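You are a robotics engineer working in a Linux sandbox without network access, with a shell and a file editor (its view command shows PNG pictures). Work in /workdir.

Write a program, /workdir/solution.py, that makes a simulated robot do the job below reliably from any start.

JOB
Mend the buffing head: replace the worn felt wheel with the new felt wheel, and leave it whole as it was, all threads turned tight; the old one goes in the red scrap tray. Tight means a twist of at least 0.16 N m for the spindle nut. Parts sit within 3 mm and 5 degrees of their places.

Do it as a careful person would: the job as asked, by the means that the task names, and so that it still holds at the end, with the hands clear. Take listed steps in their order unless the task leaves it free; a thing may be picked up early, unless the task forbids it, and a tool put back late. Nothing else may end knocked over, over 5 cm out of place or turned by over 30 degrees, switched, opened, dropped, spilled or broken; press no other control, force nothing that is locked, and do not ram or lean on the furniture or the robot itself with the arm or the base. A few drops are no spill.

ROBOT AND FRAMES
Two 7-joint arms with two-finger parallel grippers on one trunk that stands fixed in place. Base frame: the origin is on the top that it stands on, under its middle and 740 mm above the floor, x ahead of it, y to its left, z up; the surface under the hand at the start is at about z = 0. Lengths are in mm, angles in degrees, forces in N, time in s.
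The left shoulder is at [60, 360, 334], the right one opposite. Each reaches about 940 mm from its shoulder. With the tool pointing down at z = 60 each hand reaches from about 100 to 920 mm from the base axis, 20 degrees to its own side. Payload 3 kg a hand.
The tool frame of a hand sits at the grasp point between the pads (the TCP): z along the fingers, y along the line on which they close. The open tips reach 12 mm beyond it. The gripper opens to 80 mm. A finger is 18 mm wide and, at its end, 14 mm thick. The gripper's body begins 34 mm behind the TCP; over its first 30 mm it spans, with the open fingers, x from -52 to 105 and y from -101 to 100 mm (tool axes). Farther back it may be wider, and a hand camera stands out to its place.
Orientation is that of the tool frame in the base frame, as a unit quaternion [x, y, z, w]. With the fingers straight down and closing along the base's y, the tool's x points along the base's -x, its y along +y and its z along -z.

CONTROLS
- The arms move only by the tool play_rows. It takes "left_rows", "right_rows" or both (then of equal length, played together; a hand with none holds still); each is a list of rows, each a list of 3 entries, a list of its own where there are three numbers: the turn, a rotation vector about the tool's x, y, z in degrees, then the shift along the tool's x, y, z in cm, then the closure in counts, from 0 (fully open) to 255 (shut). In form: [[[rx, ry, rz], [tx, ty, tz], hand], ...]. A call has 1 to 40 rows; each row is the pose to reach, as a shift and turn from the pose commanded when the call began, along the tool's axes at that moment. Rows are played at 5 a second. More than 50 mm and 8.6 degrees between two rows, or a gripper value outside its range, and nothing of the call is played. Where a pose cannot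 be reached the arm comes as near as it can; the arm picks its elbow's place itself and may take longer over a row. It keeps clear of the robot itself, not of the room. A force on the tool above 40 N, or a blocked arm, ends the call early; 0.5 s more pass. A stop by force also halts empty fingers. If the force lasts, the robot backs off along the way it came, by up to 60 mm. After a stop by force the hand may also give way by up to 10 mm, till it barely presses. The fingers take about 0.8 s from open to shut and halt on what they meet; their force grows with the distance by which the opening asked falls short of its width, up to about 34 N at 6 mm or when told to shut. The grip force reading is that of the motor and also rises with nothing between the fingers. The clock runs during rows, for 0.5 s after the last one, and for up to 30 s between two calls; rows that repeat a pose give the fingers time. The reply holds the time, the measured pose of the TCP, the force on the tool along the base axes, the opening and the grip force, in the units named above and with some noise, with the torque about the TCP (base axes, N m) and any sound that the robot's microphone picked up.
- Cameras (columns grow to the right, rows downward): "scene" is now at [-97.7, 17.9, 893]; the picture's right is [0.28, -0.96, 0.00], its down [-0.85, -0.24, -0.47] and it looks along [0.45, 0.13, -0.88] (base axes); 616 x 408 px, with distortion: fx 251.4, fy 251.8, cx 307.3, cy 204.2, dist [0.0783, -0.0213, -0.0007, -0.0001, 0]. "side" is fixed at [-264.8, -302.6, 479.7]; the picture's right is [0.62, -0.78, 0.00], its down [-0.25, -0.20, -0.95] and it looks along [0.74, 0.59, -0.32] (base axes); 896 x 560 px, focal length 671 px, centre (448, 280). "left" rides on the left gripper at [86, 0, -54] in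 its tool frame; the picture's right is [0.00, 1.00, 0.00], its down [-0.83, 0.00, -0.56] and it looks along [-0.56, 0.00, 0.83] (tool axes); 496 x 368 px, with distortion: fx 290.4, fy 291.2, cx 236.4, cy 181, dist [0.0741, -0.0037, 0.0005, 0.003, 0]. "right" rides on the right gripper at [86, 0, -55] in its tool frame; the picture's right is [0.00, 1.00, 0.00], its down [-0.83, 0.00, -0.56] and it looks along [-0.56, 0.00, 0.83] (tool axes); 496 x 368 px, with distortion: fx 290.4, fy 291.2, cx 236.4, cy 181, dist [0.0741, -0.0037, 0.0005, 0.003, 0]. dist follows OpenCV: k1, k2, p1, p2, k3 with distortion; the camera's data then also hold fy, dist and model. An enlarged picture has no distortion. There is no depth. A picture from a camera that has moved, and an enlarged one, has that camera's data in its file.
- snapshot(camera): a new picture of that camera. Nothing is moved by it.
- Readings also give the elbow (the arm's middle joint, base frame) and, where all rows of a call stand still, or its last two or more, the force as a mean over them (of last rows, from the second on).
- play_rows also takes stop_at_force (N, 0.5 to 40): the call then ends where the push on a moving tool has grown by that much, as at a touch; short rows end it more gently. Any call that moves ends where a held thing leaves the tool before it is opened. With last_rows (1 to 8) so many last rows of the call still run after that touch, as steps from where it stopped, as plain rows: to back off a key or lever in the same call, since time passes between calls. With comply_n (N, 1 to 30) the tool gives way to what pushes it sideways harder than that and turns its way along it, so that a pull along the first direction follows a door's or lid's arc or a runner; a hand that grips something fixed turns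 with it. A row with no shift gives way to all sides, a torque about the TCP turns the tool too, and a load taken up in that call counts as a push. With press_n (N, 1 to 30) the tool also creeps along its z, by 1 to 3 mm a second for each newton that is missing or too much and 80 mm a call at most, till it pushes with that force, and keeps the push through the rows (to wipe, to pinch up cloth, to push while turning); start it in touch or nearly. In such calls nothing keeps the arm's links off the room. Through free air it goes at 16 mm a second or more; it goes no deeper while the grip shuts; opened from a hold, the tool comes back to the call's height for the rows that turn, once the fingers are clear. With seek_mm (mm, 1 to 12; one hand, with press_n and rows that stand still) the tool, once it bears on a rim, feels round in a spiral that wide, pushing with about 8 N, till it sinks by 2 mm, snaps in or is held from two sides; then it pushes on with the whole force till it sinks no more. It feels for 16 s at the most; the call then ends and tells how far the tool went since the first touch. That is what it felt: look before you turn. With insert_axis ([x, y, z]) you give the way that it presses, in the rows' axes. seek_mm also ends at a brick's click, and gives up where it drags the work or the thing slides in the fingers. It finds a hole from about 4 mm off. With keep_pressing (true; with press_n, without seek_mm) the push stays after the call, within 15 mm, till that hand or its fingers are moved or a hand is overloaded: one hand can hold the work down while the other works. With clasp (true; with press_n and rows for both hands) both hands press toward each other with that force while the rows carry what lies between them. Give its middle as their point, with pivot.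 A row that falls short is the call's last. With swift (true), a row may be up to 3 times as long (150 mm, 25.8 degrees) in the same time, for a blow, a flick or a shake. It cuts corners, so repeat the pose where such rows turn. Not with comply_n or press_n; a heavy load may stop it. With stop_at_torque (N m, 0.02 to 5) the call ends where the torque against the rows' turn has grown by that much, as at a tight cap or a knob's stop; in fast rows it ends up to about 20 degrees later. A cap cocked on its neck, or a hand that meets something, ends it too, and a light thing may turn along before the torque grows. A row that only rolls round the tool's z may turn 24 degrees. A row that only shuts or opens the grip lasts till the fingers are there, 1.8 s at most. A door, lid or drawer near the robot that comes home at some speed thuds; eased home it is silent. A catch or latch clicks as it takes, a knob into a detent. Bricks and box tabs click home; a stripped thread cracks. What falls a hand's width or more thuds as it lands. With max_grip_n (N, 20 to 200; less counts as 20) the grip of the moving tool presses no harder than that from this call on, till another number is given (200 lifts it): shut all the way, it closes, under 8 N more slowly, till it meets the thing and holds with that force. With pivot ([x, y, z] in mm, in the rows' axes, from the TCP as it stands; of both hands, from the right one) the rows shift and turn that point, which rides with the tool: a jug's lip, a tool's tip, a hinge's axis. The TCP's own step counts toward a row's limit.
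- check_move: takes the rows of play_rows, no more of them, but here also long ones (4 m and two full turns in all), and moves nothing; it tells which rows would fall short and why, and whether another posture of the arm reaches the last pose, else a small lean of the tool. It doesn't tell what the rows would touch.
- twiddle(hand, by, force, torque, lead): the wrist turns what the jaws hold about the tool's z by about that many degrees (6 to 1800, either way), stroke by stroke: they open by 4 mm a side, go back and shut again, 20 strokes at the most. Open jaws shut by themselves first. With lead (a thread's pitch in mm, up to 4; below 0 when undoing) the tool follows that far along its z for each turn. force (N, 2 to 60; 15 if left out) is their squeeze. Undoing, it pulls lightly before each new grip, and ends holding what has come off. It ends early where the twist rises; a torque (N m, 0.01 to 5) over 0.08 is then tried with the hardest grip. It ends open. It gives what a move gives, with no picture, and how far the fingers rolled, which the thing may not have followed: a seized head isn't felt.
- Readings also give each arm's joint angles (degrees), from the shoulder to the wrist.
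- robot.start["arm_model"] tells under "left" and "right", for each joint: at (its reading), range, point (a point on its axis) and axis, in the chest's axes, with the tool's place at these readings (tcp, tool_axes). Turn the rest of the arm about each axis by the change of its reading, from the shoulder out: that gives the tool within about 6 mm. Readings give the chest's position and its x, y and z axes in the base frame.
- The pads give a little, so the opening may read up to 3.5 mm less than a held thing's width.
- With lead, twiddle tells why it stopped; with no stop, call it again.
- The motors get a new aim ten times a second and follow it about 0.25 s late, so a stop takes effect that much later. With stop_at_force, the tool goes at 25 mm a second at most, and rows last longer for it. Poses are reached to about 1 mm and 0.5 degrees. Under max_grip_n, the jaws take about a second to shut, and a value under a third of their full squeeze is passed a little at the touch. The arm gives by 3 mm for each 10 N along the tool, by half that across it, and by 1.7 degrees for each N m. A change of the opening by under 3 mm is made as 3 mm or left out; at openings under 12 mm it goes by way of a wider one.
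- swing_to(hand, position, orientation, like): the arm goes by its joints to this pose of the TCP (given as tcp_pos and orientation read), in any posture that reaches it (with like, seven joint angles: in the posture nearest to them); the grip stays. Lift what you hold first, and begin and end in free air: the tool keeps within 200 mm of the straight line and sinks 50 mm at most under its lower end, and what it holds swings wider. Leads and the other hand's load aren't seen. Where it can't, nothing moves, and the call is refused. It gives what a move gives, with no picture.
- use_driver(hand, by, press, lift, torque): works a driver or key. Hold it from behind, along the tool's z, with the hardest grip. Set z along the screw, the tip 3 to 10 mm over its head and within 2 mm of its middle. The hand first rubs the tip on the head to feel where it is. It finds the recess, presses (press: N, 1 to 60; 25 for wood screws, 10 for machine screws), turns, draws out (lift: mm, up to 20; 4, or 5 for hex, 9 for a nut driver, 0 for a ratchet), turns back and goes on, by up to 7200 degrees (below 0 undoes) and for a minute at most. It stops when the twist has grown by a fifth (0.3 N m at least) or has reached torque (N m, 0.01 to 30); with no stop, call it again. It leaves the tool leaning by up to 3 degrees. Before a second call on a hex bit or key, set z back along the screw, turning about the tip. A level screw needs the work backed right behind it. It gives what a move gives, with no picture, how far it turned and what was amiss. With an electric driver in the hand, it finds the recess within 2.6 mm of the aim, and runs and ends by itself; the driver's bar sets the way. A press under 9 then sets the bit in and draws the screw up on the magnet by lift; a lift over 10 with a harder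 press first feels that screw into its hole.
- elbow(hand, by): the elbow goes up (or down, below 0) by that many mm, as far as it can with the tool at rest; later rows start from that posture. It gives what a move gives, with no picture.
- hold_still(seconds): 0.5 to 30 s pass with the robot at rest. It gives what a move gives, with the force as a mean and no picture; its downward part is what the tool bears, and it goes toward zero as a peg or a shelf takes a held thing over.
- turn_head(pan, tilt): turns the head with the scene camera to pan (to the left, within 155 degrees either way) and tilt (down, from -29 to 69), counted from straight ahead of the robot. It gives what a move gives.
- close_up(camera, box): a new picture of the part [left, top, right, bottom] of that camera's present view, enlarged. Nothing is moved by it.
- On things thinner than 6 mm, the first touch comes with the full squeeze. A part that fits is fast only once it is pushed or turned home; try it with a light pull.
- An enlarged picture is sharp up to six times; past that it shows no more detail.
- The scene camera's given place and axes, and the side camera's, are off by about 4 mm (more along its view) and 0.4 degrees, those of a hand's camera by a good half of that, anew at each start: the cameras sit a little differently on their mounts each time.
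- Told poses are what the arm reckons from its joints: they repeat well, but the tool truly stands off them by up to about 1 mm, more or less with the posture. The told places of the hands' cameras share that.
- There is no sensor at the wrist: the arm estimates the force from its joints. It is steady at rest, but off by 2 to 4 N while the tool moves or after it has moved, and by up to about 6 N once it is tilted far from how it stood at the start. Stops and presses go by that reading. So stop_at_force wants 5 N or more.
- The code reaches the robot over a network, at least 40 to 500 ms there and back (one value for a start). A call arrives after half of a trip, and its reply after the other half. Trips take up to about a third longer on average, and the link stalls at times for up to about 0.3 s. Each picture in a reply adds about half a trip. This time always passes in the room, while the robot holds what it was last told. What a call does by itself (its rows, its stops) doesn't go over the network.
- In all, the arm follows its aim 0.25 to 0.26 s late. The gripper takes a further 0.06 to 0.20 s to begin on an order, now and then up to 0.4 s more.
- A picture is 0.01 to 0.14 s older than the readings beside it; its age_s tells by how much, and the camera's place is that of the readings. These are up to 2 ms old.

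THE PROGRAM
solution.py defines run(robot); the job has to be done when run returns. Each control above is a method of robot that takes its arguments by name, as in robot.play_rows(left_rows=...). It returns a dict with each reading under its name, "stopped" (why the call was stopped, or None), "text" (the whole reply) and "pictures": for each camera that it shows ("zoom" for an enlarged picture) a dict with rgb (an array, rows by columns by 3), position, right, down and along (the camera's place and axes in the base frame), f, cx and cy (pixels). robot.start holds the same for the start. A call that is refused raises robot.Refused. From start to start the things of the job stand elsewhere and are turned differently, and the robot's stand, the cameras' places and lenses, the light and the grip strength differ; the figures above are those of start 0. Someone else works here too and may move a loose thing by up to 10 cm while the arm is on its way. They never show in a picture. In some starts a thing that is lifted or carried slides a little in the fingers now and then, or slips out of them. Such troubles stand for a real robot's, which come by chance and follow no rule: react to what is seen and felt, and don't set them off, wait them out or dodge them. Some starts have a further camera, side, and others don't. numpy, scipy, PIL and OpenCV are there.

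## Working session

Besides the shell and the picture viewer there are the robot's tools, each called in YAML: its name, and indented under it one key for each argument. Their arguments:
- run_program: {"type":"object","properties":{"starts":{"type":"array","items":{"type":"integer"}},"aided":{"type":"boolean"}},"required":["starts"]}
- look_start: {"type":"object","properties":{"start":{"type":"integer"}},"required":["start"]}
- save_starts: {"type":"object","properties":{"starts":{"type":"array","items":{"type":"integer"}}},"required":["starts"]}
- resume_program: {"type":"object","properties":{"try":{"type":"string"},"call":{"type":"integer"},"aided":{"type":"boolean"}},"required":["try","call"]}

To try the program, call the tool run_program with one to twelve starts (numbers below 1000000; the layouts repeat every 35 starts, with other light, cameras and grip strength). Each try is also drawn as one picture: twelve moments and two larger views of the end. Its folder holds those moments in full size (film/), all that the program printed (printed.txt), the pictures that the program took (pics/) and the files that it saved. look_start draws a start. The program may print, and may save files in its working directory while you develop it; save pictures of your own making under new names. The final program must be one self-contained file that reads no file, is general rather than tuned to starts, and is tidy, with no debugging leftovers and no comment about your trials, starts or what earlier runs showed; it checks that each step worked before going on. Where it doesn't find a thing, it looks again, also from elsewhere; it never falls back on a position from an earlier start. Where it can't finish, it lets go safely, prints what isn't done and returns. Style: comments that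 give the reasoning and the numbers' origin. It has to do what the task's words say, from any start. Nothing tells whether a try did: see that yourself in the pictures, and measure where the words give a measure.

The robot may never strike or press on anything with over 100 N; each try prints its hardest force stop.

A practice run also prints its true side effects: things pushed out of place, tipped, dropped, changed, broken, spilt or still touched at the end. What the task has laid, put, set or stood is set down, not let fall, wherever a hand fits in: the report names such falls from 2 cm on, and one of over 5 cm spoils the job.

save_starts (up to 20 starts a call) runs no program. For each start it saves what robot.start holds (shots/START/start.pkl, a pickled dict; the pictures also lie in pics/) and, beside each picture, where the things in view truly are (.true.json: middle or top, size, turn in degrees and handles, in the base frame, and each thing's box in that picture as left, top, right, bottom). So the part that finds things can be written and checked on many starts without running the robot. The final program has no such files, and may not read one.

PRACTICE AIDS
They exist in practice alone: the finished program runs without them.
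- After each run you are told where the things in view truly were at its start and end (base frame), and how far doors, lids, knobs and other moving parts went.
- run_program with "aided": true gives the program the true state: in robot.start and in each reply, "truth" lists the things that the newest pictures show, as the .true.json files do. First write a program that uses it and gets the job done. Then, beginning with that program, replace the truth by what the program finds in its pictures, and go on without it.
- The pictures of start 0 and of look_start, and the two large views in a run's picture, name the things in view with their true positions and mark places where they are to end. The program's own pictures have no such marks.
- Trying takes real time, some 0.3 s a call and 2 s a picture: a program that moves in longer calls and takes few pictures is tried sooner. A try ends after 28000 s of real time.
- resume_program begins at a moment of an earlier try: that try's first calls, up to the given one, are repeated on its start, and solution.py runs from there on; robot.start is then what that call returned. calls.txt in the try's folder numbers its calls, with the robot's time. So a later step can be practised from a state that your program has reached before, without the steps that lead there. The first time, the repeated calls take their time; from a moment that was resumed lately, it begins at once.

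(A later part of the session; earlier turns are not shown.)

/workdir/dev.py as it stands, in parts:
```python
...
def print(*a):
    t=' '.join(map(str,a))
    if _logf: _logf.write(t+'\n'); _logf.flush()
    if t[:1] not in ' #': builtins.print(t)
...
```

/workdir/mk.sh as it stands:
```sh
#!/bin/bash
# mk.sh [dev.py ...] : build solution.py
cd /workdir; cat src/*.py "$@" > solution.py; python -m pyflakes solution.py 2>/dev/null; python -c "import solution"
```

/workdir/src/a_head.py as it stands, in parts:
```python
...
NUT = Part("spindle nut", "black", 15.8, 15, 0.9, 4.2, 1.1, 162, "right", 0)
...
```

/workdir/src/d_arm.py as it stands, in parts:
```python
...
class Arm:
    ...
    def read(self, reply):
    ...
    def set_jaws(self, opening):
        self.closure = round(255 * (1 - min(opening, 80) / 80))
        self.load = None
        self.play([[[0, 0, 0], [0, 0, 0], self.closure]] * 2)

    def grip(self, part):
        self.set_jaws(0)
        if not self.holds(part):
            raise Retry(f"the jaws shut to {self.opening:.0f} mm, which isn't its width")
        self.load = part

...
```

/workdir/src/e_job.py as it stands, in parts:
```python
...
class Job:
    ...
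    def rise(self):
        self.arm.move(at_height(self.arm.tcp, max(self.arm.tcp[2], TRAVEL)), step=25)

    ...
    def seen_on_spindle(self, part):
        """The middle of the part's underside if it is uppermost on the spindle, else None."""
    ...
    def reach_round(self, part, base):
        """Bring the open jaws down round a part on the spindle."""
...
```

run_program:
  starts: [21017,22316,23620,24885,26183,27481,28779,30077,31375,32679,33977,35278]

```text
start 21017: the program ran to its end; ended at 734 s after 259 calls; force stops 0; side effects: none; picture: runs/021_start21017/film.png
truly, at the start (base frame, mm): new felt wheel middle [276.0, 122.0, 10.0], turned 137.0 degrees; spacer collar middle [265.0, 260.0, 126.0], turned -90.0 degrees; cotton mop middle [265.0, 260.0, 143.0], turned -90.0 degrees; clamping flange middle [265.0, 260.0, 157.0], turned -90.0 degrees; spindle nut middle [265.0, 260.0, 169.0], turned -90.0 degrees; worn felt wheel middle [265.0, 260.0, 108.0], turned -90.0 degrees; red scrap tray top [131.0, 160.0, 4.0], turned 34.0 degrees; buffing head leaflet middle [467.0, 383.0, 133.0], turned -81.0 degrees; brown sunglass front middle [329.0, -215.0, 24.0], turned -90.0 degrees
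truly, at the end (base frame, mm): new felt wheel middle [265.0, 260.0, 108.0], turned 173.0 degrees; spacer collar middle [265.0, 260.0, 126.0], turned -91.0 degrees; cotton mop middle [265.0, 260.0, 143.0], turned -91.0 degrees; clamping flange middle [265.0, 260.0, 157.0], turned -91.0 degrees; spindle nut middle [265.0, 260.0, 169.0], turned 173.0 degrees; worn felt wheel middle [138.0, 151.0, 14.0], turned -51.0 degrees; red scrap tray top [131.0, 160.0, 4.0], turned 34.0 degrees; buffing head leaflet middle [467.0, 383.0, 133.0], turned -81.0 degrees; sunglasses leaflet middle [529.0, -430.0, 133.0], turned -90.0 degrees; lens rest middle [255.0, -630.0, 12.0], turned -90.0 degrees; black right-hand plug-in temple middle [336.0, -788.0, 79.0], turned -90.0 degrees
The new wheel is on, the nut is tight and the worn wheel lies in the tray.

start 22316: the program ran to its end; ended at 700 s after 234 calls; force stops 0; side effects: none; picture: runs/021_start22316/film.png
truly, at the start (base frame, mm): new felt wheel middle [320.0, 31.0, 10.0], turned 122.0 degrees; spacer collar middle [365.0, 260.0, 126.0], turned -90.0 degrees; cotton mop middle [365.0, 260.0, 143.0], turned -90.0 degrees; clamping flange middle [365.0, 260.0, 157.0], turned -90.0 degrees; spindle nut middle [365.0, 260.0, 169.0], turned -90.0 degrees; worn felt wheel middle [365.0, 260.0, 108.0], turned -90.0 degrees; red scrap tray top [339.0, 434.0, 4.0], turned -80.0 degrees; buffing head leaflet middle [562.0, 204.0, 133.0], turned -88.0 degrees; red scrap tray middle [339.0, 434.0, 15.0], turned -80.0 degrees
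truly, at the end (base frame, mm): new felt wheel middle [365.0, 260.0, 108.0], turned 155.0 degrees; spacer collar middle [365.0, 260.0, 126.0], turned -61.0 degrees; cotton mop middle [365.0, 260.0, 143.0], turned -90.0 degrees; clamping flange middle [365.0, 260.0, 157.0], turned -90.0 degrees; spindle nut middle [365.0, 260.0, 169.0], turned 159.0 degrees; worn felt wheel middle [351.0, 435.0, 14.0], turned -58.0 degrees; red scrap tray top [339.0, 434.0, 4.0], turned -80.0 degrees; sunglasses leaflet middle [629.0, -430.0, 133.0], turned -90.0 degrees; red scrap tray middle [339.0, 434.0, 15.0], turned -80.0 degrees; lens rest middle [355.0, -630.0, 12.0], turned -90.0 degrees; black right-hand plug-in temple middle [436.0, -788.0, 79.0], turned -90.0 degrees
The new wheel is on, the nut is tight and the worn wheel lies in the tray.

start 23620: the program ran to its end; ended at 716 s after 233 calls; force stops 0; side effects: none; picture: runs/021_start23620/film.png
truly, at the start (base frame, mm): new felt wheel middle [206.0, 114.0, 10.0], turned -112.0 degrees; spacer collar middle [365.0, 260.0, 126.0], turned -90.0 degrees; cotton mop middle [365.0, 260.0, 143.0], turned -90.0 degrees; clamping flange middle [365.0, 260.0, 157.0], turned -90.0 degrees; spindle nut middle [365.0, 260.0, 169.0], turned -90.0 degrees; worn felt wheel middle [365.0, 260.0, 108.0], turned -90.0 degrees; red scrap tray top [304.0, 471.0, 4.0], turned -124.0 degrees; buffing head leaflet middle [557.0, 231.0, 133.0], turned -103.0 degrees; red scrap tray middle [304.0, 471.0, 15.0], turned -124.0 degrees
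truly, at the end (base frame, mm): new felt wheel middle [365.0, 260.0, 108.0], turned -71.0 degrees; spacer collar middle [365.0, 260.0, 126.0], turned -92.0 degrees; cotton mop middle [365.0, 260.0, 143.0], turned -90.0 degrees; clamping flange middle [365.0, 260.0, 157.0], turned -91.0 degrees; spindle nut middle [365.0, 260.0, 169.0], turned 147.0 degrees; worn felt wheel middle [313.0, 464.0, 14.0], turned -94.0 degrees; red scrap tray top [304.0, 471.0, 4.0], turned -124.0 degrees; sunglasses leaflet middle [629.0, -430.0, 133.0], turned -90.0 degrees; red scrap tray middle [304.0, 471.0, 15.0], turned -124.0 degrees; lens rest middle [355.0, -630.0, 12.0], turned -90.0 degrees; buffing head leaflet middle [557.0, 231.0, 133.0], turned -103.0 degrees; black right-hand plug-in temple middle [436.0, -788.0, 79.0], turned -90.0 degrees
The new wheel is on, the nut is tight and the worn wheel lies in the tray.

start 24885: the program ran to its end; ended at 724 s after 233 calls; force stops 0; side effects: none; picture: runs/021_start24885/film.png
truly, at the start (base frame, mm): new felt wheel middle [278.0, 64.0, 10.0], turned 58.0 degrees; spacer collar middle [365.0, 210.0, 126.0], turned -90.0 degrees; cotton mop middle [365.0, 210.0, 143.0], turned -90.0 degrees; clamping flange middle [365.0, 210.0, 157.0], turned -90.0 degrees; spindle nut middle [365.0, 210.0, 169.0], turned -90.0 degrees; worn felt wheel middle [365.0, 210.0, 108.0], turned -90.0 degrees; red scrap tray top [309.0, 380.0, 4.0], turned -57.0 degrees; red scrap tray middle [309.0, 380.0, 15.0], turned -57.0 degrees; buffing head leaflet middle [586.0, 186.0, 133.0], turned -100.0 degrees
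truly, at the end (base frame, mm): new felt wheel middle [365.0, 210.0, 108.0], turned 85.0 degrees; spacer collar middle [365.0, 210.0, 126.0], turned -91.0 degrees; cotton mop middle [365.0, 210.0, 143.0], turned -90.0 degrees; clamping flange middle [365.0, 210.0, 157.0], turned -91.0 degrees; spindle nut middle [365.0, 210.0, 169.0], turned 173.0 degrees; worn felt wheel middle [319.0, 386.0, 14.0], turned -43.0 degrees; red scrap tray top [309.0, 380.0, 4.0], turned -57.0 degrees; sunglasses leaflet middle [629.0, -480.0, 133.0], turned -90.0 degrees; red scrap tray middle [309.0, 380.0, 15.0], turned -57.0 degrees; lens rest middle [355.0, -680.0, 12.0], turned -90.0 degrees; black sunglass front middle [355.0, -265.0, 24.0], turned -90.0 degrees; brown sunglass front middle [429.0, -265.0, 24.0], turned -90.0 degrees
The new wheel is on, the nut is tight and the worn wheel lies in the tray.

start 26183: the program ran to its end; ended at 699 s after 241 calls; force stops 0; side effects: none; picture: runs/021_start26183/film.png
truly, at the start (base frame, mm): new felt wheel middle [221.0, 169.0, 10.0], turned 82.0 degrees; spacer collar middle [365.0, 210.0, 126.0], turned -90.0 degrees; cotton mop middle [365.0, 210.0, 143.0], turned -90.0 degrees; clamping flange middle [365.0, 210.0, 157.0], turned -90.0 degrees; spindle nut middle [365.0, 210.0, 169.0], turned -90.0 degrees; worn felt wheel middle [365.0, 210.0, 108.0], turned -90.0 degrees; red scrap tray top [357.0, 416.0, 4.0], turned -66.0 degrees; red scrap tray middle [357.0, 416.0, 15.0], turned -66.0 degrees; buffing head leaflet middle [597.0, 219.0, 133.0], turned -94.0 degrees
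truly, at the end (base frame, mm): new felt wheel middle [365.0, 210.0, 108.0], turned 151.0 degrees; spacer collar middle [365.0, 210.0, 126.0], turned 71.0 degrees; cotton mop middle [365.0, 210.0, 143.0], turned -90.0 degrees; clamping flange middle [365.0, 210.0, 157.0], turned -98.0 degrees; spindle nut middle [365.0, 210.0, 169.0], turned 171.0 degrees; worn felt wheel middle [367.0, 422.0, 14.0], turned -56.0 degrees; red scrap tray top [357.0, 416.0, 4.0], turned -66.0 degrees; sunglasses leaflet middle [629.0, -480.0, 133.0], turned -90.0 degrees; red scrap tray middle [357.0, 416.0, 15.0], turned -66.0 degrees; lens rest middle [355.0, -680.0, 12.0], turned -90.0 degrees; black sunglass front middle [355.0, -265.0, 24.0], turned -90.0 degrees; brown sunglass front middle [429.0, -265.0, 24.0], turned -90.0 degrees
The new wheel is on, the nut is tight and the worn wheel lies in the tray.

start 27481: the program ran to its end; ended at 717 s after 231 calls; force stops 0; side effects: none; picture: runs/021_start27481/film.png
truly, at the start (base frame, mm): new felt wheel middle [263.0, -5.0, 10.0], turned -39.0 degrees; spacer collar middle [365.0, 210.0, 126.0], turned -90.0 degrees; cotton mop middle [365.0, 210.0, 143.0], turned -90.0 degrees; clamping flange middle [365.0, 210.0, 157.0], turned -90.0 degrees; spindle nut middle [365.0, 210.0, 169.0], turned -90.0 degrees; worn felt wheel middle [365.0, 210.0, 108.0], turned -90.0 degrees; red scrap tray top [294.0, 420.0, 4.0], turned -128.0 degrees; buffing head leaflet middle [603.0, 116.0, 133.0], turned -98.0 degrees; red scrap tray middle [294.0, 420.0, 15.0], turned -128.0 degrees
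truly, at the end (base frame, mm): new felt wheel middle [365.0, 210.0, 108.0], turned -5.0 degrees; spacer collar middle [365.0, 210.0, 126.0], turned -90.0 degrees; cotton mop middle [365.0, 210.0, 143.0], turned -90.0 degrees; clamping flange middle [365.0, 210.0, 157.0], turned -90.0 degrees; spindle nut middle [365.0, 210.0, 169.0], turned 163.0 degrees; worn felt wheel middle [303.0, 414.0, 14.0], turned -81.0 degrees; red scrap tray top [293.0, 420.0, 4.0], turned -128.0 degrees; sunglasses leaflet middle [629.0, -480.0, 133.0], turned -90.0 degrees; red scrap tray middle [293.0, 420.0, 15.0], turned -128.0 degrees; lens rest middle [355.0, -680.0, 12.0], turned -90.0 degrees; black sunglass front middle [355.0, -265.0, 24.0], turned -90.0 degrees; brown sunglass front middle [429.0, -265.0, 24.0], turned -90.0 degrees
The new wheel is on, the nut is tight and the worn wheel lies in the tray.

start 28779: the program ran to its end; ended at 700 s after 232 calls; force stops 0; side effects: none; picture: runs/021_start28779/film.png
truly, at the start (base frame, mm): new felt wheel middle [353.0, 55.0, 10.0], turned 128.0 degrees; spacer collar middle [365.0, 210.0, 126.0], turned -90.0 degrees; cotton mop middle [365.0, 210.0, 143.0], turned -90.0 degrees; clamping flange middle [365.0, 210.0, 157.0], turned -90.0 degrees; spindle nut middle [365.0, 210.0, 169.0], turned -90.0 degrees; worn felt wheel middle [365.0, 210.0, 108.0], turned -90.0 degrees; red scrap tray top [392.0, 453.0, 4.0], turned -74.0 degrees; red scrap tray middle [392.0, 453.0, 15.0], turned -74.0 degrees; buffing head leaflet middle [585.0, 113.0, 133.0], turned -88.0 degrees
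truly, at the end (base frame, mm): new felt wheel middle [365.0, 210.0, 108.0], turned 148.0 degrees; spacer collar middle [365.0, 210.0, 126.0], turned -44.0 degrees; cotton mop middle [365.0, 210.0, 143.0], turned -89.0 degrees; clamping flange middle [365.0, 210.0, 157.0], turned -106.0 degrees; spindle nut middle [365.0, 210.0, 169.0], turned 163.0 degrees; worn felt wheel middle [396.0, 455.0, 14.0], turned -48.0 degrees; red scrap tray top [392.0, 453.0, 4.0], turned -74.0 degrees; sunglasses leaflet middle [629.0, -480.0, 133.0], turned -90.0 degrees; red scrap tray middle [392.0, 453.0, 15.0], turned -74.0 degrees; lens rest middle [355.0, -680.0, 12.0], turned -90.0 degrees; black sunglass front middle [355.0, -265.0, 24.0], turned -90.0 degrees; brown sunglass front middle [429.0, -265.0, 24.0], turned -90.0 degrees
The new wheel is on, the nut is tight and the worn wheel lies in the tray.

start 30077: the program ran to its end; ended at 706 s after 233 calls; force stops 0; side effects: none; picture: runs/021_start30077/film.png
truly, at the start (base frame, mm): new felt wheel middle [358.0, 83.0, 10.0], turned -39.0 degrees; spacer collar middle [365.0, 210.0, 126.0], turned -90.0 degrees; cotton mop middle [365.0, 210.0, 143.0], turned -90.0 degrees; clamping flange middle [365.0, 210.0, 157.0], turned -90.0 degrees; spindle nut middle [365.0, 210.0, 169.0], turned -90.0 degrees; worn felt wheel middle [365.0, 210.0, 108.0], turned -90.0 degrees; red scrap tray top [337.0, 400.0, 4.0], turned -68.0 degrees; buffing head leaflet middle [572.0, 255.0, 133.0], turned -83.0 degrees
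truly, at the end (base frame, mm): new felt wheel middle [365.0, 210.0, 108.0], turned 8.0 degrees; spacer collar middle [365.0, 210.0, 126.0], turned -94.0 degrees; cotton mop middle [365.0, 210.0, 143.0], turned -108.0 degrees; clamping flange middle [365.0, 210.0, 157.0], turned -90.0 degrees; spindle nut middle [365.0, 210.0, 169.0], turned 175.0 degrees; worn felt wheel middle [337.0, 399.0, 14.0], turned -41.0 degrees; red scrap tray top [337.0, 400.0, 4.0], turned -68.0 degrees; sunglasses leaflet middle [629.0, -480.0, 133.0], turned -90.0 degrees; red scrap tray middle [337.0, 400.0, 15.0], turned -68.0 degrees; buffing head leaflet middle [572.0, 255.0, 133.0], turned -83.0 degrees; lens rest middle [355.0, -680.0, 12.0], turned -90.0 degrees; black sunglass front middle [355.0, -265.0, 24.0], turned -90.0 degrees; brown sunglass front middle [429.0, -265.0, 24.0], turned -90.0 degrees
The new wheel is on, the nut is tight and the worn wheel lies in the tray.

start 31375: the program ran to its end; ended at 764 s after 232 calls; force stops 0; side effects: none; picture: runs/021_start31375/film.png
truly, at the start (base frame, mm): new felt wheel middle [301.0, 86.0, 10.0], turned -136.0 degrees; spacer collar middle [365.0, 210.0, 126.0], turned -90.0 degrees; cotton mop middle [365.0, 210.0, 143.0], turned -90.0 degrees; clamping flange middle [365.0, 210.0, 157.0], turned -90.0 degrees; spindle nut middle [365.0, 210.0, 169.0], turned -90.0 degrees; worn felt wheel middle [365.0, 210.0, 108.0], turned -90.0 degrees; red scrap tray top [364.0, 399.0, 4.0], turned -105.0 degrees; buffing head leaflet middle [601.0, 292.0, 133.0], turned -83.0 degrees; red scrap tray middle [364.0, 399.0, 15.0], turned -105.0 degrees
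truly, at the end (base frame, mm): new felt wheel middle [365.0, 210.0, 108.0], turned -79.0 degrees; spacer collar middle [365.0, 210.0, 126.0], turned -90.0 degrees; cotton mop middle [365.0, 210.0, 143.0], turned -105.0 degrees; clamping flange middle [365.0, 210.0, 157.0], turned -90.0 degrees; spindle nut middle [365.0, 210.0, 169.0], turned 167.0 degrees; worn felt wheel middle [373.0, 396.0, 14.0], turned -72.0 degrees; red scrap tray top [364.0, 399.0, 4.0], turned -105.0 degrees; sunglasses leaflet middle [629.0, -480.0, 133.0], turned -90.0 degrees; red scrap tray middle [364.0, 399.0, 15.0], turned -105.0 degrees; buffing head leaflet middle [601.0, 292.0, 133.0], turned -83.0 degrees; lens rest middle [355.0, -680.0, 12.0], turned -90.0 degrees; black sunglass front middle [355.0, -265.0, 24.0], turned -90.0 degrees; brown sunglass front middle [429.0, -265.0, 24.0], turned -90.0 degrees
The new wheel is on, the nut is tight and the worn wheel lies in the tray.

start 32679: the program ran to its end; ended at 696 s after 233 calls; force stops 0; side effects: none; picture: runs/021_start32679/film.png
truly, at the start (base frame, mm): new felt wheel middle [263.0, 58.0, 10.0], turned -138.0 degrees; spacer collar middle [365.0, 210.0, 126.0], turned -90.0 degrees; cotton mop middle [365.0, 210.0, 143.0], turned -90.0 degrees; clamping flange middle [365.0, 210.0, 157.0], turned -90.0 degrees; spindle nut middle [365.0, 210.0, 169.0], turned -90.0 degrees; worn felt wheel middle [365.0, 210.0, 108.0], turned -90.0 degrees; red scrap tray top [287.0, 384.0, 4.0], turned -115.0 degrees; buffing head leaflet middle [558.0, 291.0, 133.0], turned -78.0 degrees
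truly, at the end (base frame, mm): new felt wheel middle [365.0, 210.0, 108.0], turned -109.0 degrees; spacer collar middle [365.0, 210.0, 126.0], turned -88.0 degrees; cotton mop middle [365.0, 210.0, 143.0], turned 1.0 degrees; clamping flange middle [365.0, 210.0, 157.0], turned -90.0 degrees; spindle nut middle [365.0, 210.0, 169.0], turned 173.0 degrees; worn felt wheel middle [296.0, 382.0, 14.0], turned -73.0 degrees; red scrap tray top [286.0, 384.0, 4.0], turned -115.0 degrees; sunglasses leaflet middle [629.0, -480.0, 133.0], turned -90.0 degrees; buffing head leaflet middle [558.0, 291.0, 133.0], turned -78.0 degrees; red scrap tray middle [286.0, 384.0, 15.0], turned -115.0 degrees; lens rest middle [355.0, -680.0, 12.0], turned -90.0 degrees; black sunglass front middle [355.0, -265.0, 24.0], turned -90.0 degrees; brown sunglass front middle [429.0, -265.0, 24.0], turned -90.0 degrees
The new wheel is on, the nut is tight and the worn wheel lies in the tray.

start 33977: the program ran to its end; ended at 689 s after 231 calls; force stops 0; side effects: none; picture: runs/021_start33977/film.png
truly, at the start (base frame, mm): new felt wheel middle [318.0, 17.0, 10.0], turned -48.0 degrees; spacer collar middle [365.0, 210.0, 126.0], turned -90.0 degrees; cotton mop middle [365.0, 210.0, 143.0], turned -90.0 degrees; clamping flange middle [365.0, 210.0, 157.0], turned -90.0 degrees; spindle nut middle [365.0, 210.0, 169.0], turned -90.0 degrees; worn felt wheel middle [365.0, 210.0, 108.0], turned -90.0 degrees; red scrap tray top [275.0, 353.0, 4.0], turned -70.0 degrees; buffing head leaflet middle [593.0, 241.0, 133.0], turned -83.0 degrees; red scrap tray middle [275.0, 353.0, 15.0], turned -70.0 degrees
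truly, at the end (base frame, mm): new felt wheel middle [365.0, 210.0, 108.0], turned -22.0 degrees; spacer collar middle [365.0, 210.0, 126.0], turned -90.0 degrees; cotton mop middle [365.0, 210.0, 143.0], turned -104.0 degrees; clamping flange middle [365.0, 210.0, 157.0], turned -104.0 degrees; spindle nut middle [365.0, 210.0, 169.0], turned 155.0 degrees; worn felt wheel middle [286.0, 358.0, 14.0], turned -35.0 degrees; red scrap tray top [275.0, 353.0, 4.0], turned -70.0 degrees; sunglasses leaflet middle [629.0, -480.0, 133.0], turned -90.0 degrees; red scrap tray middle [275.0, 353.0, 15.0], turned -70.0 degrees; lens rest middle [355.0, -680.0, 12.0], turned -90.0 degrees; black sunglass front middle [355.0, -265.0, 24.0], turned -90.0 degrees; brown sunglass front middle [429.0, -265.0, 24.0], turned -90.0 degrees
The new wheel is on, the nut is tight and the worn wheel lies in the tray.

start 35278: the program ran to its end; ended at 780 s after 231 calls; force stops 0; side effects: none; picture: runs/021_start35278/film.png
truly, at the start (base frame, mm): new felt wheel middle [355.0, 36.0, 10.0], turned -63.0 degrees; spacer collar middle [365.0, 210.0, 126.0], turned -90.0 degrees; cotton mop middle [365.0, 210.0, 143.0], turned -90.0 degrees; clamping flange middle [365.0, 210.0, 157.0], turned -90.0 degrees; spindle nut middle [365.0, 210.0, 169.0], turned -90.0 degrees; worn felt wheel middle [365.0, 210.0, 108.0], turned -90.0 degrees; red scrap tray top [278.0, 381.0, 4.0], turned -126.0 degrees; buffing head leaflet middle [613.0, 133.0, 133.0], turned -95.0 degrees; red scrap tray middle [278.0, 381.0, 15.0], turned -126.0 degrees
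truly, at the end (base frame, mm): new felt wheel middle [365.0, 210.0, 108.0], turned 18.0 degrees; spacer collar middle [365.0, 210.0, 126.0], turned -91.0 degrees; cotton mop middle [365.0, 210.0, 143.0], turned -90.0 degrees; clamping flange middle [365.0, 210.0, 157.0], turned -91.0 degrees; spindle nut middle [365.0, 210.0, 169.0], turned 173.0 degrees; worn felt wheel middle [289.0, 375.0, 14.0], turned -91.0 degrees; red scrap tray top [278.0, 381.0, 4.0], turned -126.0 degrees; sunglasses leaflet middle [629.0, -480.0, 133.0], turned -90.0 degrees; red scrap tray middle [278.0, 381.0, 15.0], turned -126.0 degrees; lens rest middle [355.0, -680.0, 12.0], turned -90.0 degrees; black sunglass front middle [355.0, -265.0, 24.0], turned -90.0 degrees; brown sunglass front middle [429.0, -265.0, 24.0], turned -90.0 degrees
The new wheel is on, the nut is tight and the worn wheel lies in the tray.
```

View /workdir/runs/021_start21017/film.png

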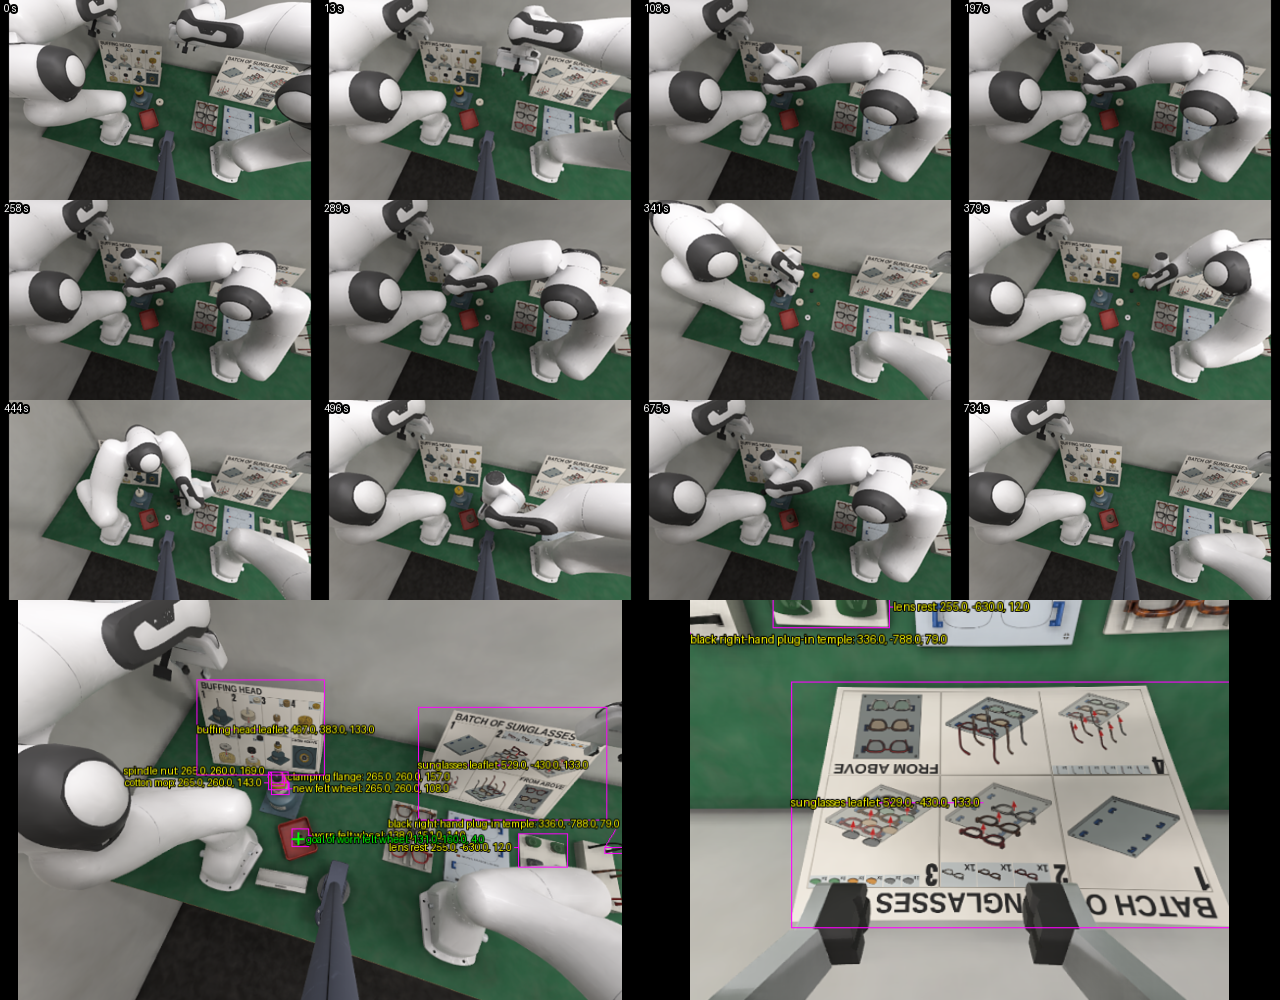

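```bash
cd /workdir && ls runs/021_start21017 && grep -n twiddle runs/021_start21017/calls.txt | cut -c1-250; cat dev.py; grep -h -i 'twist' runs/016_*/log.txt | cut -c1-330 | head -30
```

```text
calls.txt
film
film.png
pics
printed.txt
solution.py
14:14 98.8 s twiddle
22:22 187.4 s twiddle
30:30 230.9 s twiddle
232:232 600.1 s twiddle
239:239 675.0 s twiddle
246:246 713.2 s twiddle


# ===== development logging (not part of the final program) =====
import functools, time as _t, builtins
_logf=open('log.txt','w') if __name__!='solution' or not __import__('os').path.exists('/workdir/mk.sh') or __import__('os').getcwd()!='/workdir' else None
def print(*a):
    t=' '.join(map(str,a))
    if _logf: _logf.write(t+'\n'); _logf.flush()
    if t[:1] not in ' #': builtins.print(t)
def _r(x):
    if isinstance(x, np.ndarray): return np.round(x,1).tolist() if x.size<8 else '[..]'
    if isinstance(x, (float,np.floating)): return round(float(x),2)
    if isinstance(x, Part): return x.name.split()[0] if 'wheel' in x.name else x.name.split()[-1]
    if isinstance(x, (tuple,list)): return [_r(y) for y in x]
    if isinstance(x, dict): return {k:_r(v) for k,v in x.items() if k in ('stopped','fingers rolled','strokes','t')}
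    if isinstance(x, View): return 'V'
    return x
_st={'n':0,'t':0,'truth':None,'pic':None}
class _Robot:
    def __init__(s,r): s._r=r; s.start=r.start; s.Refused=r.Refused
    def __getattr__(s,k):
        f=getattr(s._r,k)
        def g(**kw):
            rep=f(**kw); _st['n']+=1; _st['t']=rep.get('t',_st['t'])
            if rep.get('pictures'):
                _st['truth']=rep.get('truth'); _st['pic']=_st['n']
            if rep.get('stopped'): print('      #%d STOP %s'%(_st['n'],rep['stopped'][:150]))
            for l in rep['text'].split('\n'):
                if l!='every row is in reach' and any(w in l for w in('sound','heard','reach','short')) and not l.startswith('stopped'): print('      #%d TEXT %s'%(_st['n'],l[:200]))
            return rep
        return g
def _tr(name):
    for x in _st['truth'] or []:
        if x['name']==name: return (x.get('centre'),x.get('tilt'))
    return ''
def _wrap(cls,name,post=None,pre=False):
    f=getattr(cls,name)
    @functools.wraps(f)
    def g(s,*a,**k):
        if pre: print('#%d t=%.0f %s %s'%(_st['n'],_st['t'],name,_r(a)))
        r=f(s,*a,**k)
        if post: print('   #%d %s'%(_st['n'],post(s,r,a,k)))
        return r
    setattr(cls,name,g)
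_wrap(Arm,'move',lambda s,r,a,k:'  %s move %s -> err %s yaw %.1f lean %.1f F %s w %.1f %s %s'%(s.side[0],_r(a[0]),_r(s.tcp-a[0]),s.yaw,s.lean,_r(s.force),s.opening,'' if r else 'SHORT',np.round(s.angles).astype(int).tolist() if 'step' not in k else ''))
_wrap(Job,'choose',lambda s,r,a,k:'choose %s -> %s'%(_r(a[:3]),_r(r)))
_wrap(Arm,'grip',lambda s,r,a,k:'grip w %.1f F %s tcp %s'%(s.opening,_r(s.force),_r(s.tcp)))
_wrap(Arm,'twiddle',lambda s,r,a,k:'twiddle %s %s tcp %s w %.1f J %s'%(k,_r(r),_r(s.tcp),s.opening,np.round(s.angles).astype(int).tolist()))
_wrap(Job,'look',lambda s,r,a,k:'look: tray %s %s'%(_r(s.bench.tray),{_r(p):_r(b) for p,b in s.bench.loose.items()}))
for _n in('take_off','put_on','put_in_tray','park','pick','scrap','thread','tighten','unscrew','free_hand','look_from','slide','search','regrip','drag','grab','fetch','set_down'): _wrap(Job,_n,pre=True)
_wrap(Bench,'stray',lambda s,r,a,k:'STRAY %s %.2f at %s axis %s free %s | truth %s'%(_r(a[1]),r.match,_r(r.middle),_r(r.axis),r.free,_tr(a[1].name)))
_fit=fit_rings
def fit_rings(view,part,top,shifts,*a):
    r=_fit(view,part,top,shifts,*a)
    print('   #%d FIT %s dof%d from %s -> %s pitch %.1f contrast %.2f shows %s | truth %s'%(_st['n'],_r(part),len(shifts),_r(top),_r(r[0]),r[1],r[2],Job.shows(None,view,part,r[0]),_tr(part.name)))
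    return r
_run=run
def run(robot):
    _run(_Robot(robot))
    print('END t=%.0f calls=%d'%(_st['t'],_st['n']))grep: runs/016_*/log.txt: No such file or directory
```

```bash
cd /workdir && ls runs | tr '\n' ' '; echo; grep -h 'twiddle' runs/020_*/log.txt | grep torque | cut -c1-330 | head -24; grep -rl -i 'N m' runs/*/printed.txt | head; df -h . | tail -1
```

```text
003_start0 004_start0 005_start0 006_start0 007_start0 008_start0 009_start0 010_start0 012_start0 013_start1 013_start17 013_start28 013_start3 014_start28 015_start1 015_start17 015_start28 015_start3 016_start161 016_start17 016_start197 016_start240 016_start247 016_start284 016_start320 016_start356 016_start392 016_start428 016_start464 016_start500 017_start536 017_start572 017_start608 017_start644 017_start680 017_start716 017_start753 017_start789 017_start825 017_start864 017_start900 017_start936 018_start6 019_start247 019_start536 019_start572 019_start608 019_start644 019_start680 019_start716 019_start789 019_start825 019_start864 019_start900 019_start936 020_start1402 020_start1405 020_start1408 020_start1413 020_start1417 020_start1421 020_start1425 020_start1430 020_start1433 020_start247 020_start644 020_start716 021_start21017 021_start22316 021_start23620 021_start24885 021_start26183 021_start27481 021_start28779 021_start30077 021_start31375 021_start32679 021_start33977 021_start35278 
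   #319 twiddle {'by': 1800, 'lead': 1.25, 'torque': 0.27} {'stopped': None, 't': 714.9, 'fingers rolled': 1000.0, 'strokes': 7} tcp [365.0, 211.1, 180.1] w 47.6 J [57, 27, 6, 104, -3, 49, 102]
   #326 twiddle {'by': 1800, 'lead': 1.25, 'torque': 0.27} {'stopped': None, 't': 789.7, 'fingers rolled': 1000.0, 'strokes': 7} tcp [365.1, 210.4, 176.2] w 48.1 J [57, 27, 5, 105, -2, 47, 102]
   #333 twiddle {'by': 1800, 'lead': 1.25, 'torque': 0.27} {'stopped': 'the twist at the wrist rose to the torque asked for', 't': 824.9, 'fingers rolled': 155.0, 'strokes': 4} tcp [365.8, 209.9, 176.0] w 48.6 J [32, 32, 33, 104, -21, 50, -57]
   #275 twiddle {'by': 1800, 'lead': 1.25, 'torque': 0.27} {'stopped': None, 't': 705.5, 'fingers rolled': 1000.0, 'strokes': 7} tcp [365.4, 209.9, 180.6] w 47.8 J [56, 26, 6, 105, -4, 48, 103]
   #282 twiddle {'by': 1800, 'lead': 1.25, 'torque': 0.27} {'stopped': None, 't': 780.7, 'fingers rolled': 1000.0, 'strokes': 7} tcp [364.9, 210.2, 176.9] w 47.6 J [57, 27, 5, 105, -3, 48, 102]
   #289 twiddle {'by': 1800, 'lead': 1.25, 'torque': 0.27} {'stopped': 'the twist at the wrist rose to the torque asked for', 't': 816.2, 'fingers rolled': 155.0, 'strokes': 4} tcp [365.1, 209.9, 175.5] w 48.5 J [32, 32, 33, 104, -22, 51, -60]
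   #347 twiddle {'by': 1800, 'lead': 1.25, 'torque': 0.27} {'stopped': None, 't': 849.4, 'fingers rolled': 1000.0, 'strokes': 7} tcp [365.4, 209.9, 180.2] w 48.4 J [57, 27, 6, 104, -3, 49, 102]
   #354 twiddle {'by': 1800, 'lead': 1.25, 'torque': 0.27} {'stopped': None, 't': 925.4, 'fingers rolled': 1000.0, 'strokes': 7} tcp [365.3, 210.0, 177.3] w 48.1 J [57, 27, 5, 105, -3, 48, 102]
   #361 twiddle {'by': 1800, 'lead': 1.25, 'torque': 0.27} {'stopped': 'the twist at the wrist rose to the torque asked for', 't': 961.6, 'fingers rolled': 155.0, 'strokes': 4} tcp [365.6, 209.7, 175.9] w 47.6 J [32, 32, 34, 104, -22, 50, -62]
   #289 twiddle {'by': 1800, 'lead': 1.25, 'torque': 0.27} {'stopped': None, 't': 751.9, 'fingers rolled': 1000.0, 'strokes': 7} tcp [365.1, 210.1, 179.2] w 47.6 J [57, 27, 5, 105, -4, 48, 102]
   #296 twiddle {'by': 1800, 'lead': 1.25, 'torque': 0.27} {'stopped': None, 't': 828.2, 'fingers rolled': 1000.0, 'strokes': 7} tcp [365.0, 209.7, 176.9] w 47.9 J [57, 27, 5, 105, -3, 47, 102]
   #303 twiddle {'by': 1800, 'lead': 1.25, 'torque': 0.27} {'stopped': 'the twist at the wrist rose to the torque asked for', 't': 865.2, 'fingers rolled': 155.0, 'strokes': 4} tcp [365.4, 209.7, 175.9] w 48.7 J [33, 32, 32, 104, -21, 51, -55]
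   #208 twiddle {'by': 1800, 'lead': 1.25, 'torque': 0.27} {'stopped': None, 't': 601.1, 'fingers rolled': 1000.0, 'strokes': 7} tcp [364.7, 260.3, 178.6] w 47.7 J [60, 34, 4, 93, -2, 53, 101]
   #215 twiddle {'by': 1800, 'lead': 1.25, 'torque': 0.27} {'stopped': None, 't': 677.4, 'fingers rolled': 1000.0, 'strokes': 7} tcp [364.7, 260.3, 173.3] w 48.0 J [62, 35, 2, 92, -2, 54, 102]
   #222 twiddle {'by': 1800, 'lead': 1.25, 'torque': 0.27} {'stopped': 'the twist at the wrist rose to the torque asked for', 't': 714.4, 'fingers rolled': 162.0, 'strokes': 4} tcp [365.1, 259.8, 174.8] w 48.6 J [38, 39, 32, 92, -24, 56, -60]
   #251 twiddle {'by': 1800, 'lead': 1.25, 'torque': 0.27} {'stopped': None, 't': 626.0, 'fingers rolled': 1000.0, 'strokes': 7} tcp [365.6, 209.6, 179.8] w 47.5 J [57, 27, 6, 105, -3, 48, 102]
   #258 twiddle {'by': 1800, 'lead': 1.25, 'torque': 0.27} {'stopped': None, 't': 701.7, 'fingers rolled': 1000.0, 'strokes': 7} tcp [365.1, 210.0, 177.3] w 48.0 J [57, 27, 5, 105, -3, 48, 103]
   #265 twiddle {'by': 1800, 'lead': 1.25, 'torque': 0.27} {'stopped': 'the twist at the wrist rose to the torque asked for', 't': 738.2, 'fingers rolled': 165.0, 'strokes': 4} tcp [365.3, 209.9, 175.5] w 48.6 J [32, 32, 33, 104, -22, 50, -59]
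   #379 twiddle {'by': 1800, 'lead': 1.25, 'torque': 0.27} {'stopped': None, 't': 983.0, 'fingers rolled': 1000.0, 'strokes': 7} tcp [364.7, 209.7, 180.7] w 47.3 J [55, 27, 7, 104, -4, 50, 104]
   #386 twiddle {'by': 1800, 'lead': 1.25, 'torque': 0.27} {'stopped': None, 't': 1060.6, 'fingers rolled': 1000.0, 'strokes': 7} tcp [363.3, 210.1, 176.8] w 47.9 J [57, 27, 5, 105, -4, 49, 103]
   #393 twiddle {'by': 1800, 'lead': 1.25, 'torque': 0.27} {'stopped': 'the twist at the wrist rose to the torque asked for', 't': 1098.5, 'fingers rolled': 162.0, 'strokes': 4} tcp [365.2, 208.0, 176.2] w 48.6 J [33, 31, 32, 105, -20, 50, -51]
   #288 twiddle {'by': 1800, 'lead': 1.25, 'torque': 0.27} {'stopped': None, 't': 772.0, 'fingers rolled': 1030.0, 'strokes': 7} tcp [364.9, 210.0, 180.5] w 47.6 J [89, 31, -30, 104, 19, 52, 119]
   #296 twiddle {'by': 1800, 'lead': 1.25, 'torque': 0.27} {'stopped': None, 't': 851.4, 'fingers rolled': 1030.0, 'strokes': 7} tcp [365.4, 209.8, 175.4] w 48.3 J [86, 30, -27, 105, 18, 49, 119]
   #303 twiddle {'by': 1800, 'lead': 1.25, 'torque': 0.27} {'stopped': 'the twist at the wrist rose to the torque asked for', 't': 878.8, 'fingers rolled': 86.0, 'strokes': 3} tcp [365.2, 210.3, 175.9] w 48.3 J [72, 28, -12, 105, 7, 48, 36]
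runs/004_start0/printed.txt
runs/007_start0/printed.txt
runs/013_start1/printed.txt
runs/013_start17/printed.txt
runs/013_start28/printed.txt
runs/013_start3/printed.txt
runs/014_start28/printed.txt
runs/015_start17/printed.txt
runs/015_start28/printed.txt
runs/016_start247/printed.txt
/dev/vda        252G  3.1G   79G   4% /
```

```bash
cd /workdir && cat > tq.py <<'EOF'


# ===== development: measure the finished nut's torque =====
_withdraw = Job.withdraw
def _measure(job):
    base = job.seen_on_spindle(NUT)
    job.reach_round(NUT, base)
    arm = job.arm
    def tz(n=6):
        r = arm.read(job.robot.play_rows(right_rows=[[[0,0,0],[0,0,0],arm.closure]]*n))
        v=[r['right_ft_torque'][2]]
        for _ in range(5):
            r = arm.read(job.robot.hold_still(seconds=0.5)); v.append(r['right_ft_torque'][2])
        return np.mean(v), np.std(v)
    print('open', np.round(tz(),3), 'yaw', round(arm.yaw,2))
    arm.grip(NUT)
    print('shut', np.round(tz(),3), 'yaw', round(arm.yaw,2))
    for sign,steps in ((1,[.3]*6+[1]*4),(-1,[.3]*10+[1]*4+[5]*8)):
        for s in steps:
            arm.read(job.robot.play_rows(right_rows=[[[0,0,sign*s],[0,0,0],255]]))
            print('step',sign*s, np.round(tz(),3), 'yaw', round(arm.yaw,2))
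    arm.set_jaws(NUT.opening)
    print('open', np.round(tz(),3), 'yaw', round(arm.yaw,2))
    job.rise()
    _withdraw(job)
Job.withdraw = _measure
EOF
./mk.sh tq.py
```

```text
(no output)
```

run_program:
  starts: [30077,24885]
  aided: true

```text
start 30077: the program ran to its end; ended at 1023 s after 483 calls; force stops 1, the hardest at 40 N; side effects: none; picture: runs/022_start30077/film.png
truly, at the start (base frame, mm): new felt wheel middle [358.0, 83.0, 10.0], turned -39.0 degrees; spacer collar middle [365.0, 210.0, 126.0], turned -90.0 degrees; cotton mop middle [365.0, 210.0, 143.0], turned -90.0 degrees; clamping flange middle [365.0, 210.0, 157.0], turned -90.0 degrees; spindle nut middle [365.0, 210.0, 169.0], turned -90.0 degrees; worn felt wheel middle [365.0, 210.0, 108.0], turned -90.0 degrees; red scrap tray top [337.0, 400.0, 4.0], turned -68.0 degrees; buffing head leaflet middle [572.0, 255.0, 133.0], turned -83.0 degrees
truly, at the end (base frame, mm): new felt wheel middle [365.0, 210.0, 108.0], turned 8.0 degrees; spacer collar middle [365.0, 210.0, 126.0], turned -90.0 degrees; cotton mop middle [365.0, 210.0, 143.0], turned -90.0 degrees; clamping flange middle [365.0, 210.0, 157.0], turned -90.0 degrees; spindle nut middle [365.0, 210.0, 169.0], turned -146.0 degrees; worn felt wheel middle [338.0, 399.0, 14.0], turned -44.0 degrees; red scrap tray top [337.0, 400.0, 4.0], turned -68.0 degrees; sunglasses leaflet middle [629.0, -480.0, 133.0], turned -90.0 degrees; red scrap tray middle [337.0, 400.0, 15.0], turned -68.0 degrees; buffing head leaflet middle [572.0, 255.0, 133.0], turned -83.0 degrees; lens rest middle [355.0, -680.0, 12.0], turned -90.0 degrees; black sunglass front middle [355.0, -265.0, 24.0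], turned -90.0 degrees; brown sunglass front middle [429.0, -265.0, 24.0], turned -90.0 degrees
The new wheel is on, the nut is tight and the worn wheel lies in the tray.
open [0.127 0.005] yaw 62.01
shut [0.138 0.007] yaw 62.1
step 0.3 [0.143 0.005] yaw 62.1
step 0.3 [0.343 0.029] yaw 62.01
step 0.3 [0.383 0.028] yaw 61.44
step 0.3 [0.347 0.032] yaw 61.44
step 0.3 [0.378 0.028] yaw 61.34
step 0.3 [0.255 0.026] yaw 60.67
step 1 [0.323 0.041] yaw 59.59
step 1 [0.423 0.037] yaw 58.57
step 1 [0.27  0.033] yaw 57.64
step 1 [0.252 0.016] yaw 56.62
step -0.3 [0.035 0.005] yaw 56.72
step -0.3 [0.038 0.004] yaw 56.72
step -0.3 [-0.123  0.026] yaw 56.87
step -0.3 [-0.158  0.034] yaw 56.97
step -0.3 [-0.183  0.03 ] yaw 57.13
step -0.3 [-0.118  0.036] yaw 57.8
step -0.3 [-0.162  0.023] yaw 57.9
step -0.3 [-0.168  0.033] yaw 58.0
step -0.3 [-0.16   0.024] yaw 58.57
step -0.3 [-0.128  0.018] yaw 58.67
step -1 [-0.183  0.024] yaw 59.9
step -1 [-0.188  0.025] yaw 60.93
step -1 [-0.303  0.041] yaw 61.85
step -1 [-0.435  0.028] yaw 63.03
step -5 [-0.13   0.008] yaw 67.98
step -5 [0.065 0.014] yaw 72.91
step -5 [-0.037  0.005] yaw 77.98
step -5 [0.057 0.009] yaw 83.27
step -5 [0.077 0.007] yaw 88.22
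step -5 [0.077 0.005] yaw 93.24
step -5 [0.078 0.007] yaw 98.11
step -5 [0.09 0.  ] yaw 103.24
open [0.073 0.005] yaw 103.24

start 24885: the program ran to its end; ended at 1055 s after 489 calls; force stops 0; side effects: none; picture: runs/022_start24885/film.png
truly, at the start (base frame, mm): new felt wheel middle [278.0, 64.0, 10.0], turned 58.0 degrees; spacer collar middle [365.0, 210.0, 126.0], turned -90.0 degrees; cotton mop middle [365.0, 210.0, 143.0], turned -90.0 degrees; clamping flange middle [365.0, 210.0, 157.0], turned -90.0 degrees; spindle nut middle [365.0, 210.0, 169.0], turned -90.0 degrees; worn felt wheel middle [365.0, 210.0, 108.0], turned -90.0 degrees; red scrap tray top [309.0, 380.0, 4.0], turned -57.0 degrees; red scrap tray middle [309.0, 380.0, 15.0], turned -57.0 degrees; buffing head leaflet middle [586.0, 186.0, 133.0], turned -100.0 degrees
truly, at the end (base frame, mm): new felt wheel middle [365.0, 210.0, 108.0], turned 85.0 degrees; spacer collar middle [365.0, 210.0, 126.0], turned -92.0 degrees; cotton mop middle [365.0, 210.0, 143.0], turned -90.0 degrees; clamping flange middle [365.0, 210.0, 157.0], turned -100.0 degrees; spindle nut middle [365.0, 210.0, 169.0], turned -151.0 degrees; worn felt wheel middle [318.0, 385.0, 14.0], turned -28.0 degrees; red scrap tray top [309.0, 380.0, 4.0], turned -57.0 degrees; sunglasses leaflet middle [629.0, -480.0, 133.0], turned -90.0 degrees; red scrap tray middle [309.0, 380.0, 15.0], turned -57.0 degrees; lens rest middle [355.0, -680.0, 12.0], turned -90.0 degrees; black sunglass front middle [355.0, -265.0, 24.0], turned -90.0 degrees; brown sunglass front middle [429.0, -265.0, 24.0], turned -90.0 degrees
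The new wheel is on, the nut is tight and the worn wheel lies in the tray.
open [0.02 0.  ] yaw 61.59
shut [0.065 0.008] yaw 61.75
step 0.3 [0.072 0.004] yaw 61.75
step 0.3 [0.17  0.012] yaw 61.59
step 0.3 [0.185 0.021] yaw 61.34
step 0.3 [0.175 0.013] yaw 60.67
step 0.3 [0.152 0.011] yaw 60.67
step 0.3 [0.192 0.021] yaw 60.41
step 1 [0.175 0.037] yaw 59.23
step 1 [0.222 0.041] yaw 58.41
step 1 [0.085 0.025] yaw 57.13
step 1 [0.1   0.013] yaw 56.36
step -0.3 [0.062 0.007] yaw 56.36
step -0.3 [0.032 0.034] yaw 56.72
step -0.3 [-0.017  0.015] yaw 56.87
step -0.3 [0.027 0.042] yaw 57.39
step -0.3 [-0.033  0.045] yaw 57.64
step -0.3 [-0.038  0.044] yaw 57.9
step -0.3 [0.017 0.053] yaw 58.15
step -0.3 [0.02  0.054] yaw 58.57
step -0.3 [0.053 0.034] yaw 58.98
step -0.3 [0.027 0.059] yaw 59.33
step -1 [-0.015  0.09 ] yaw 60.26
step -1 [-0.005  0.035] yaw 61.18
step -1 [-0.135  0.038] yaw 61.85
step -1 [-0.237  0.054] yaw 62.77
step -5 [-0.235  0.02 ] yaw 67.57
step -5 [-0.277  0.009] yaw 72.75
step -5 [-0.117  0.005] yaw 77.66
step -5 [-0.245  0.005] yaw 82.71
step -5 [-0.08  0.  ] yaw 87.73
step -5 [-0.015  0.005] yaw 92.92
step -5 [-0.07  0.  ] yaw 97.87
step -5 [-0.103  0.005] yaw 103.07
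open [-0.09  0.  ] yaw 103.07
```

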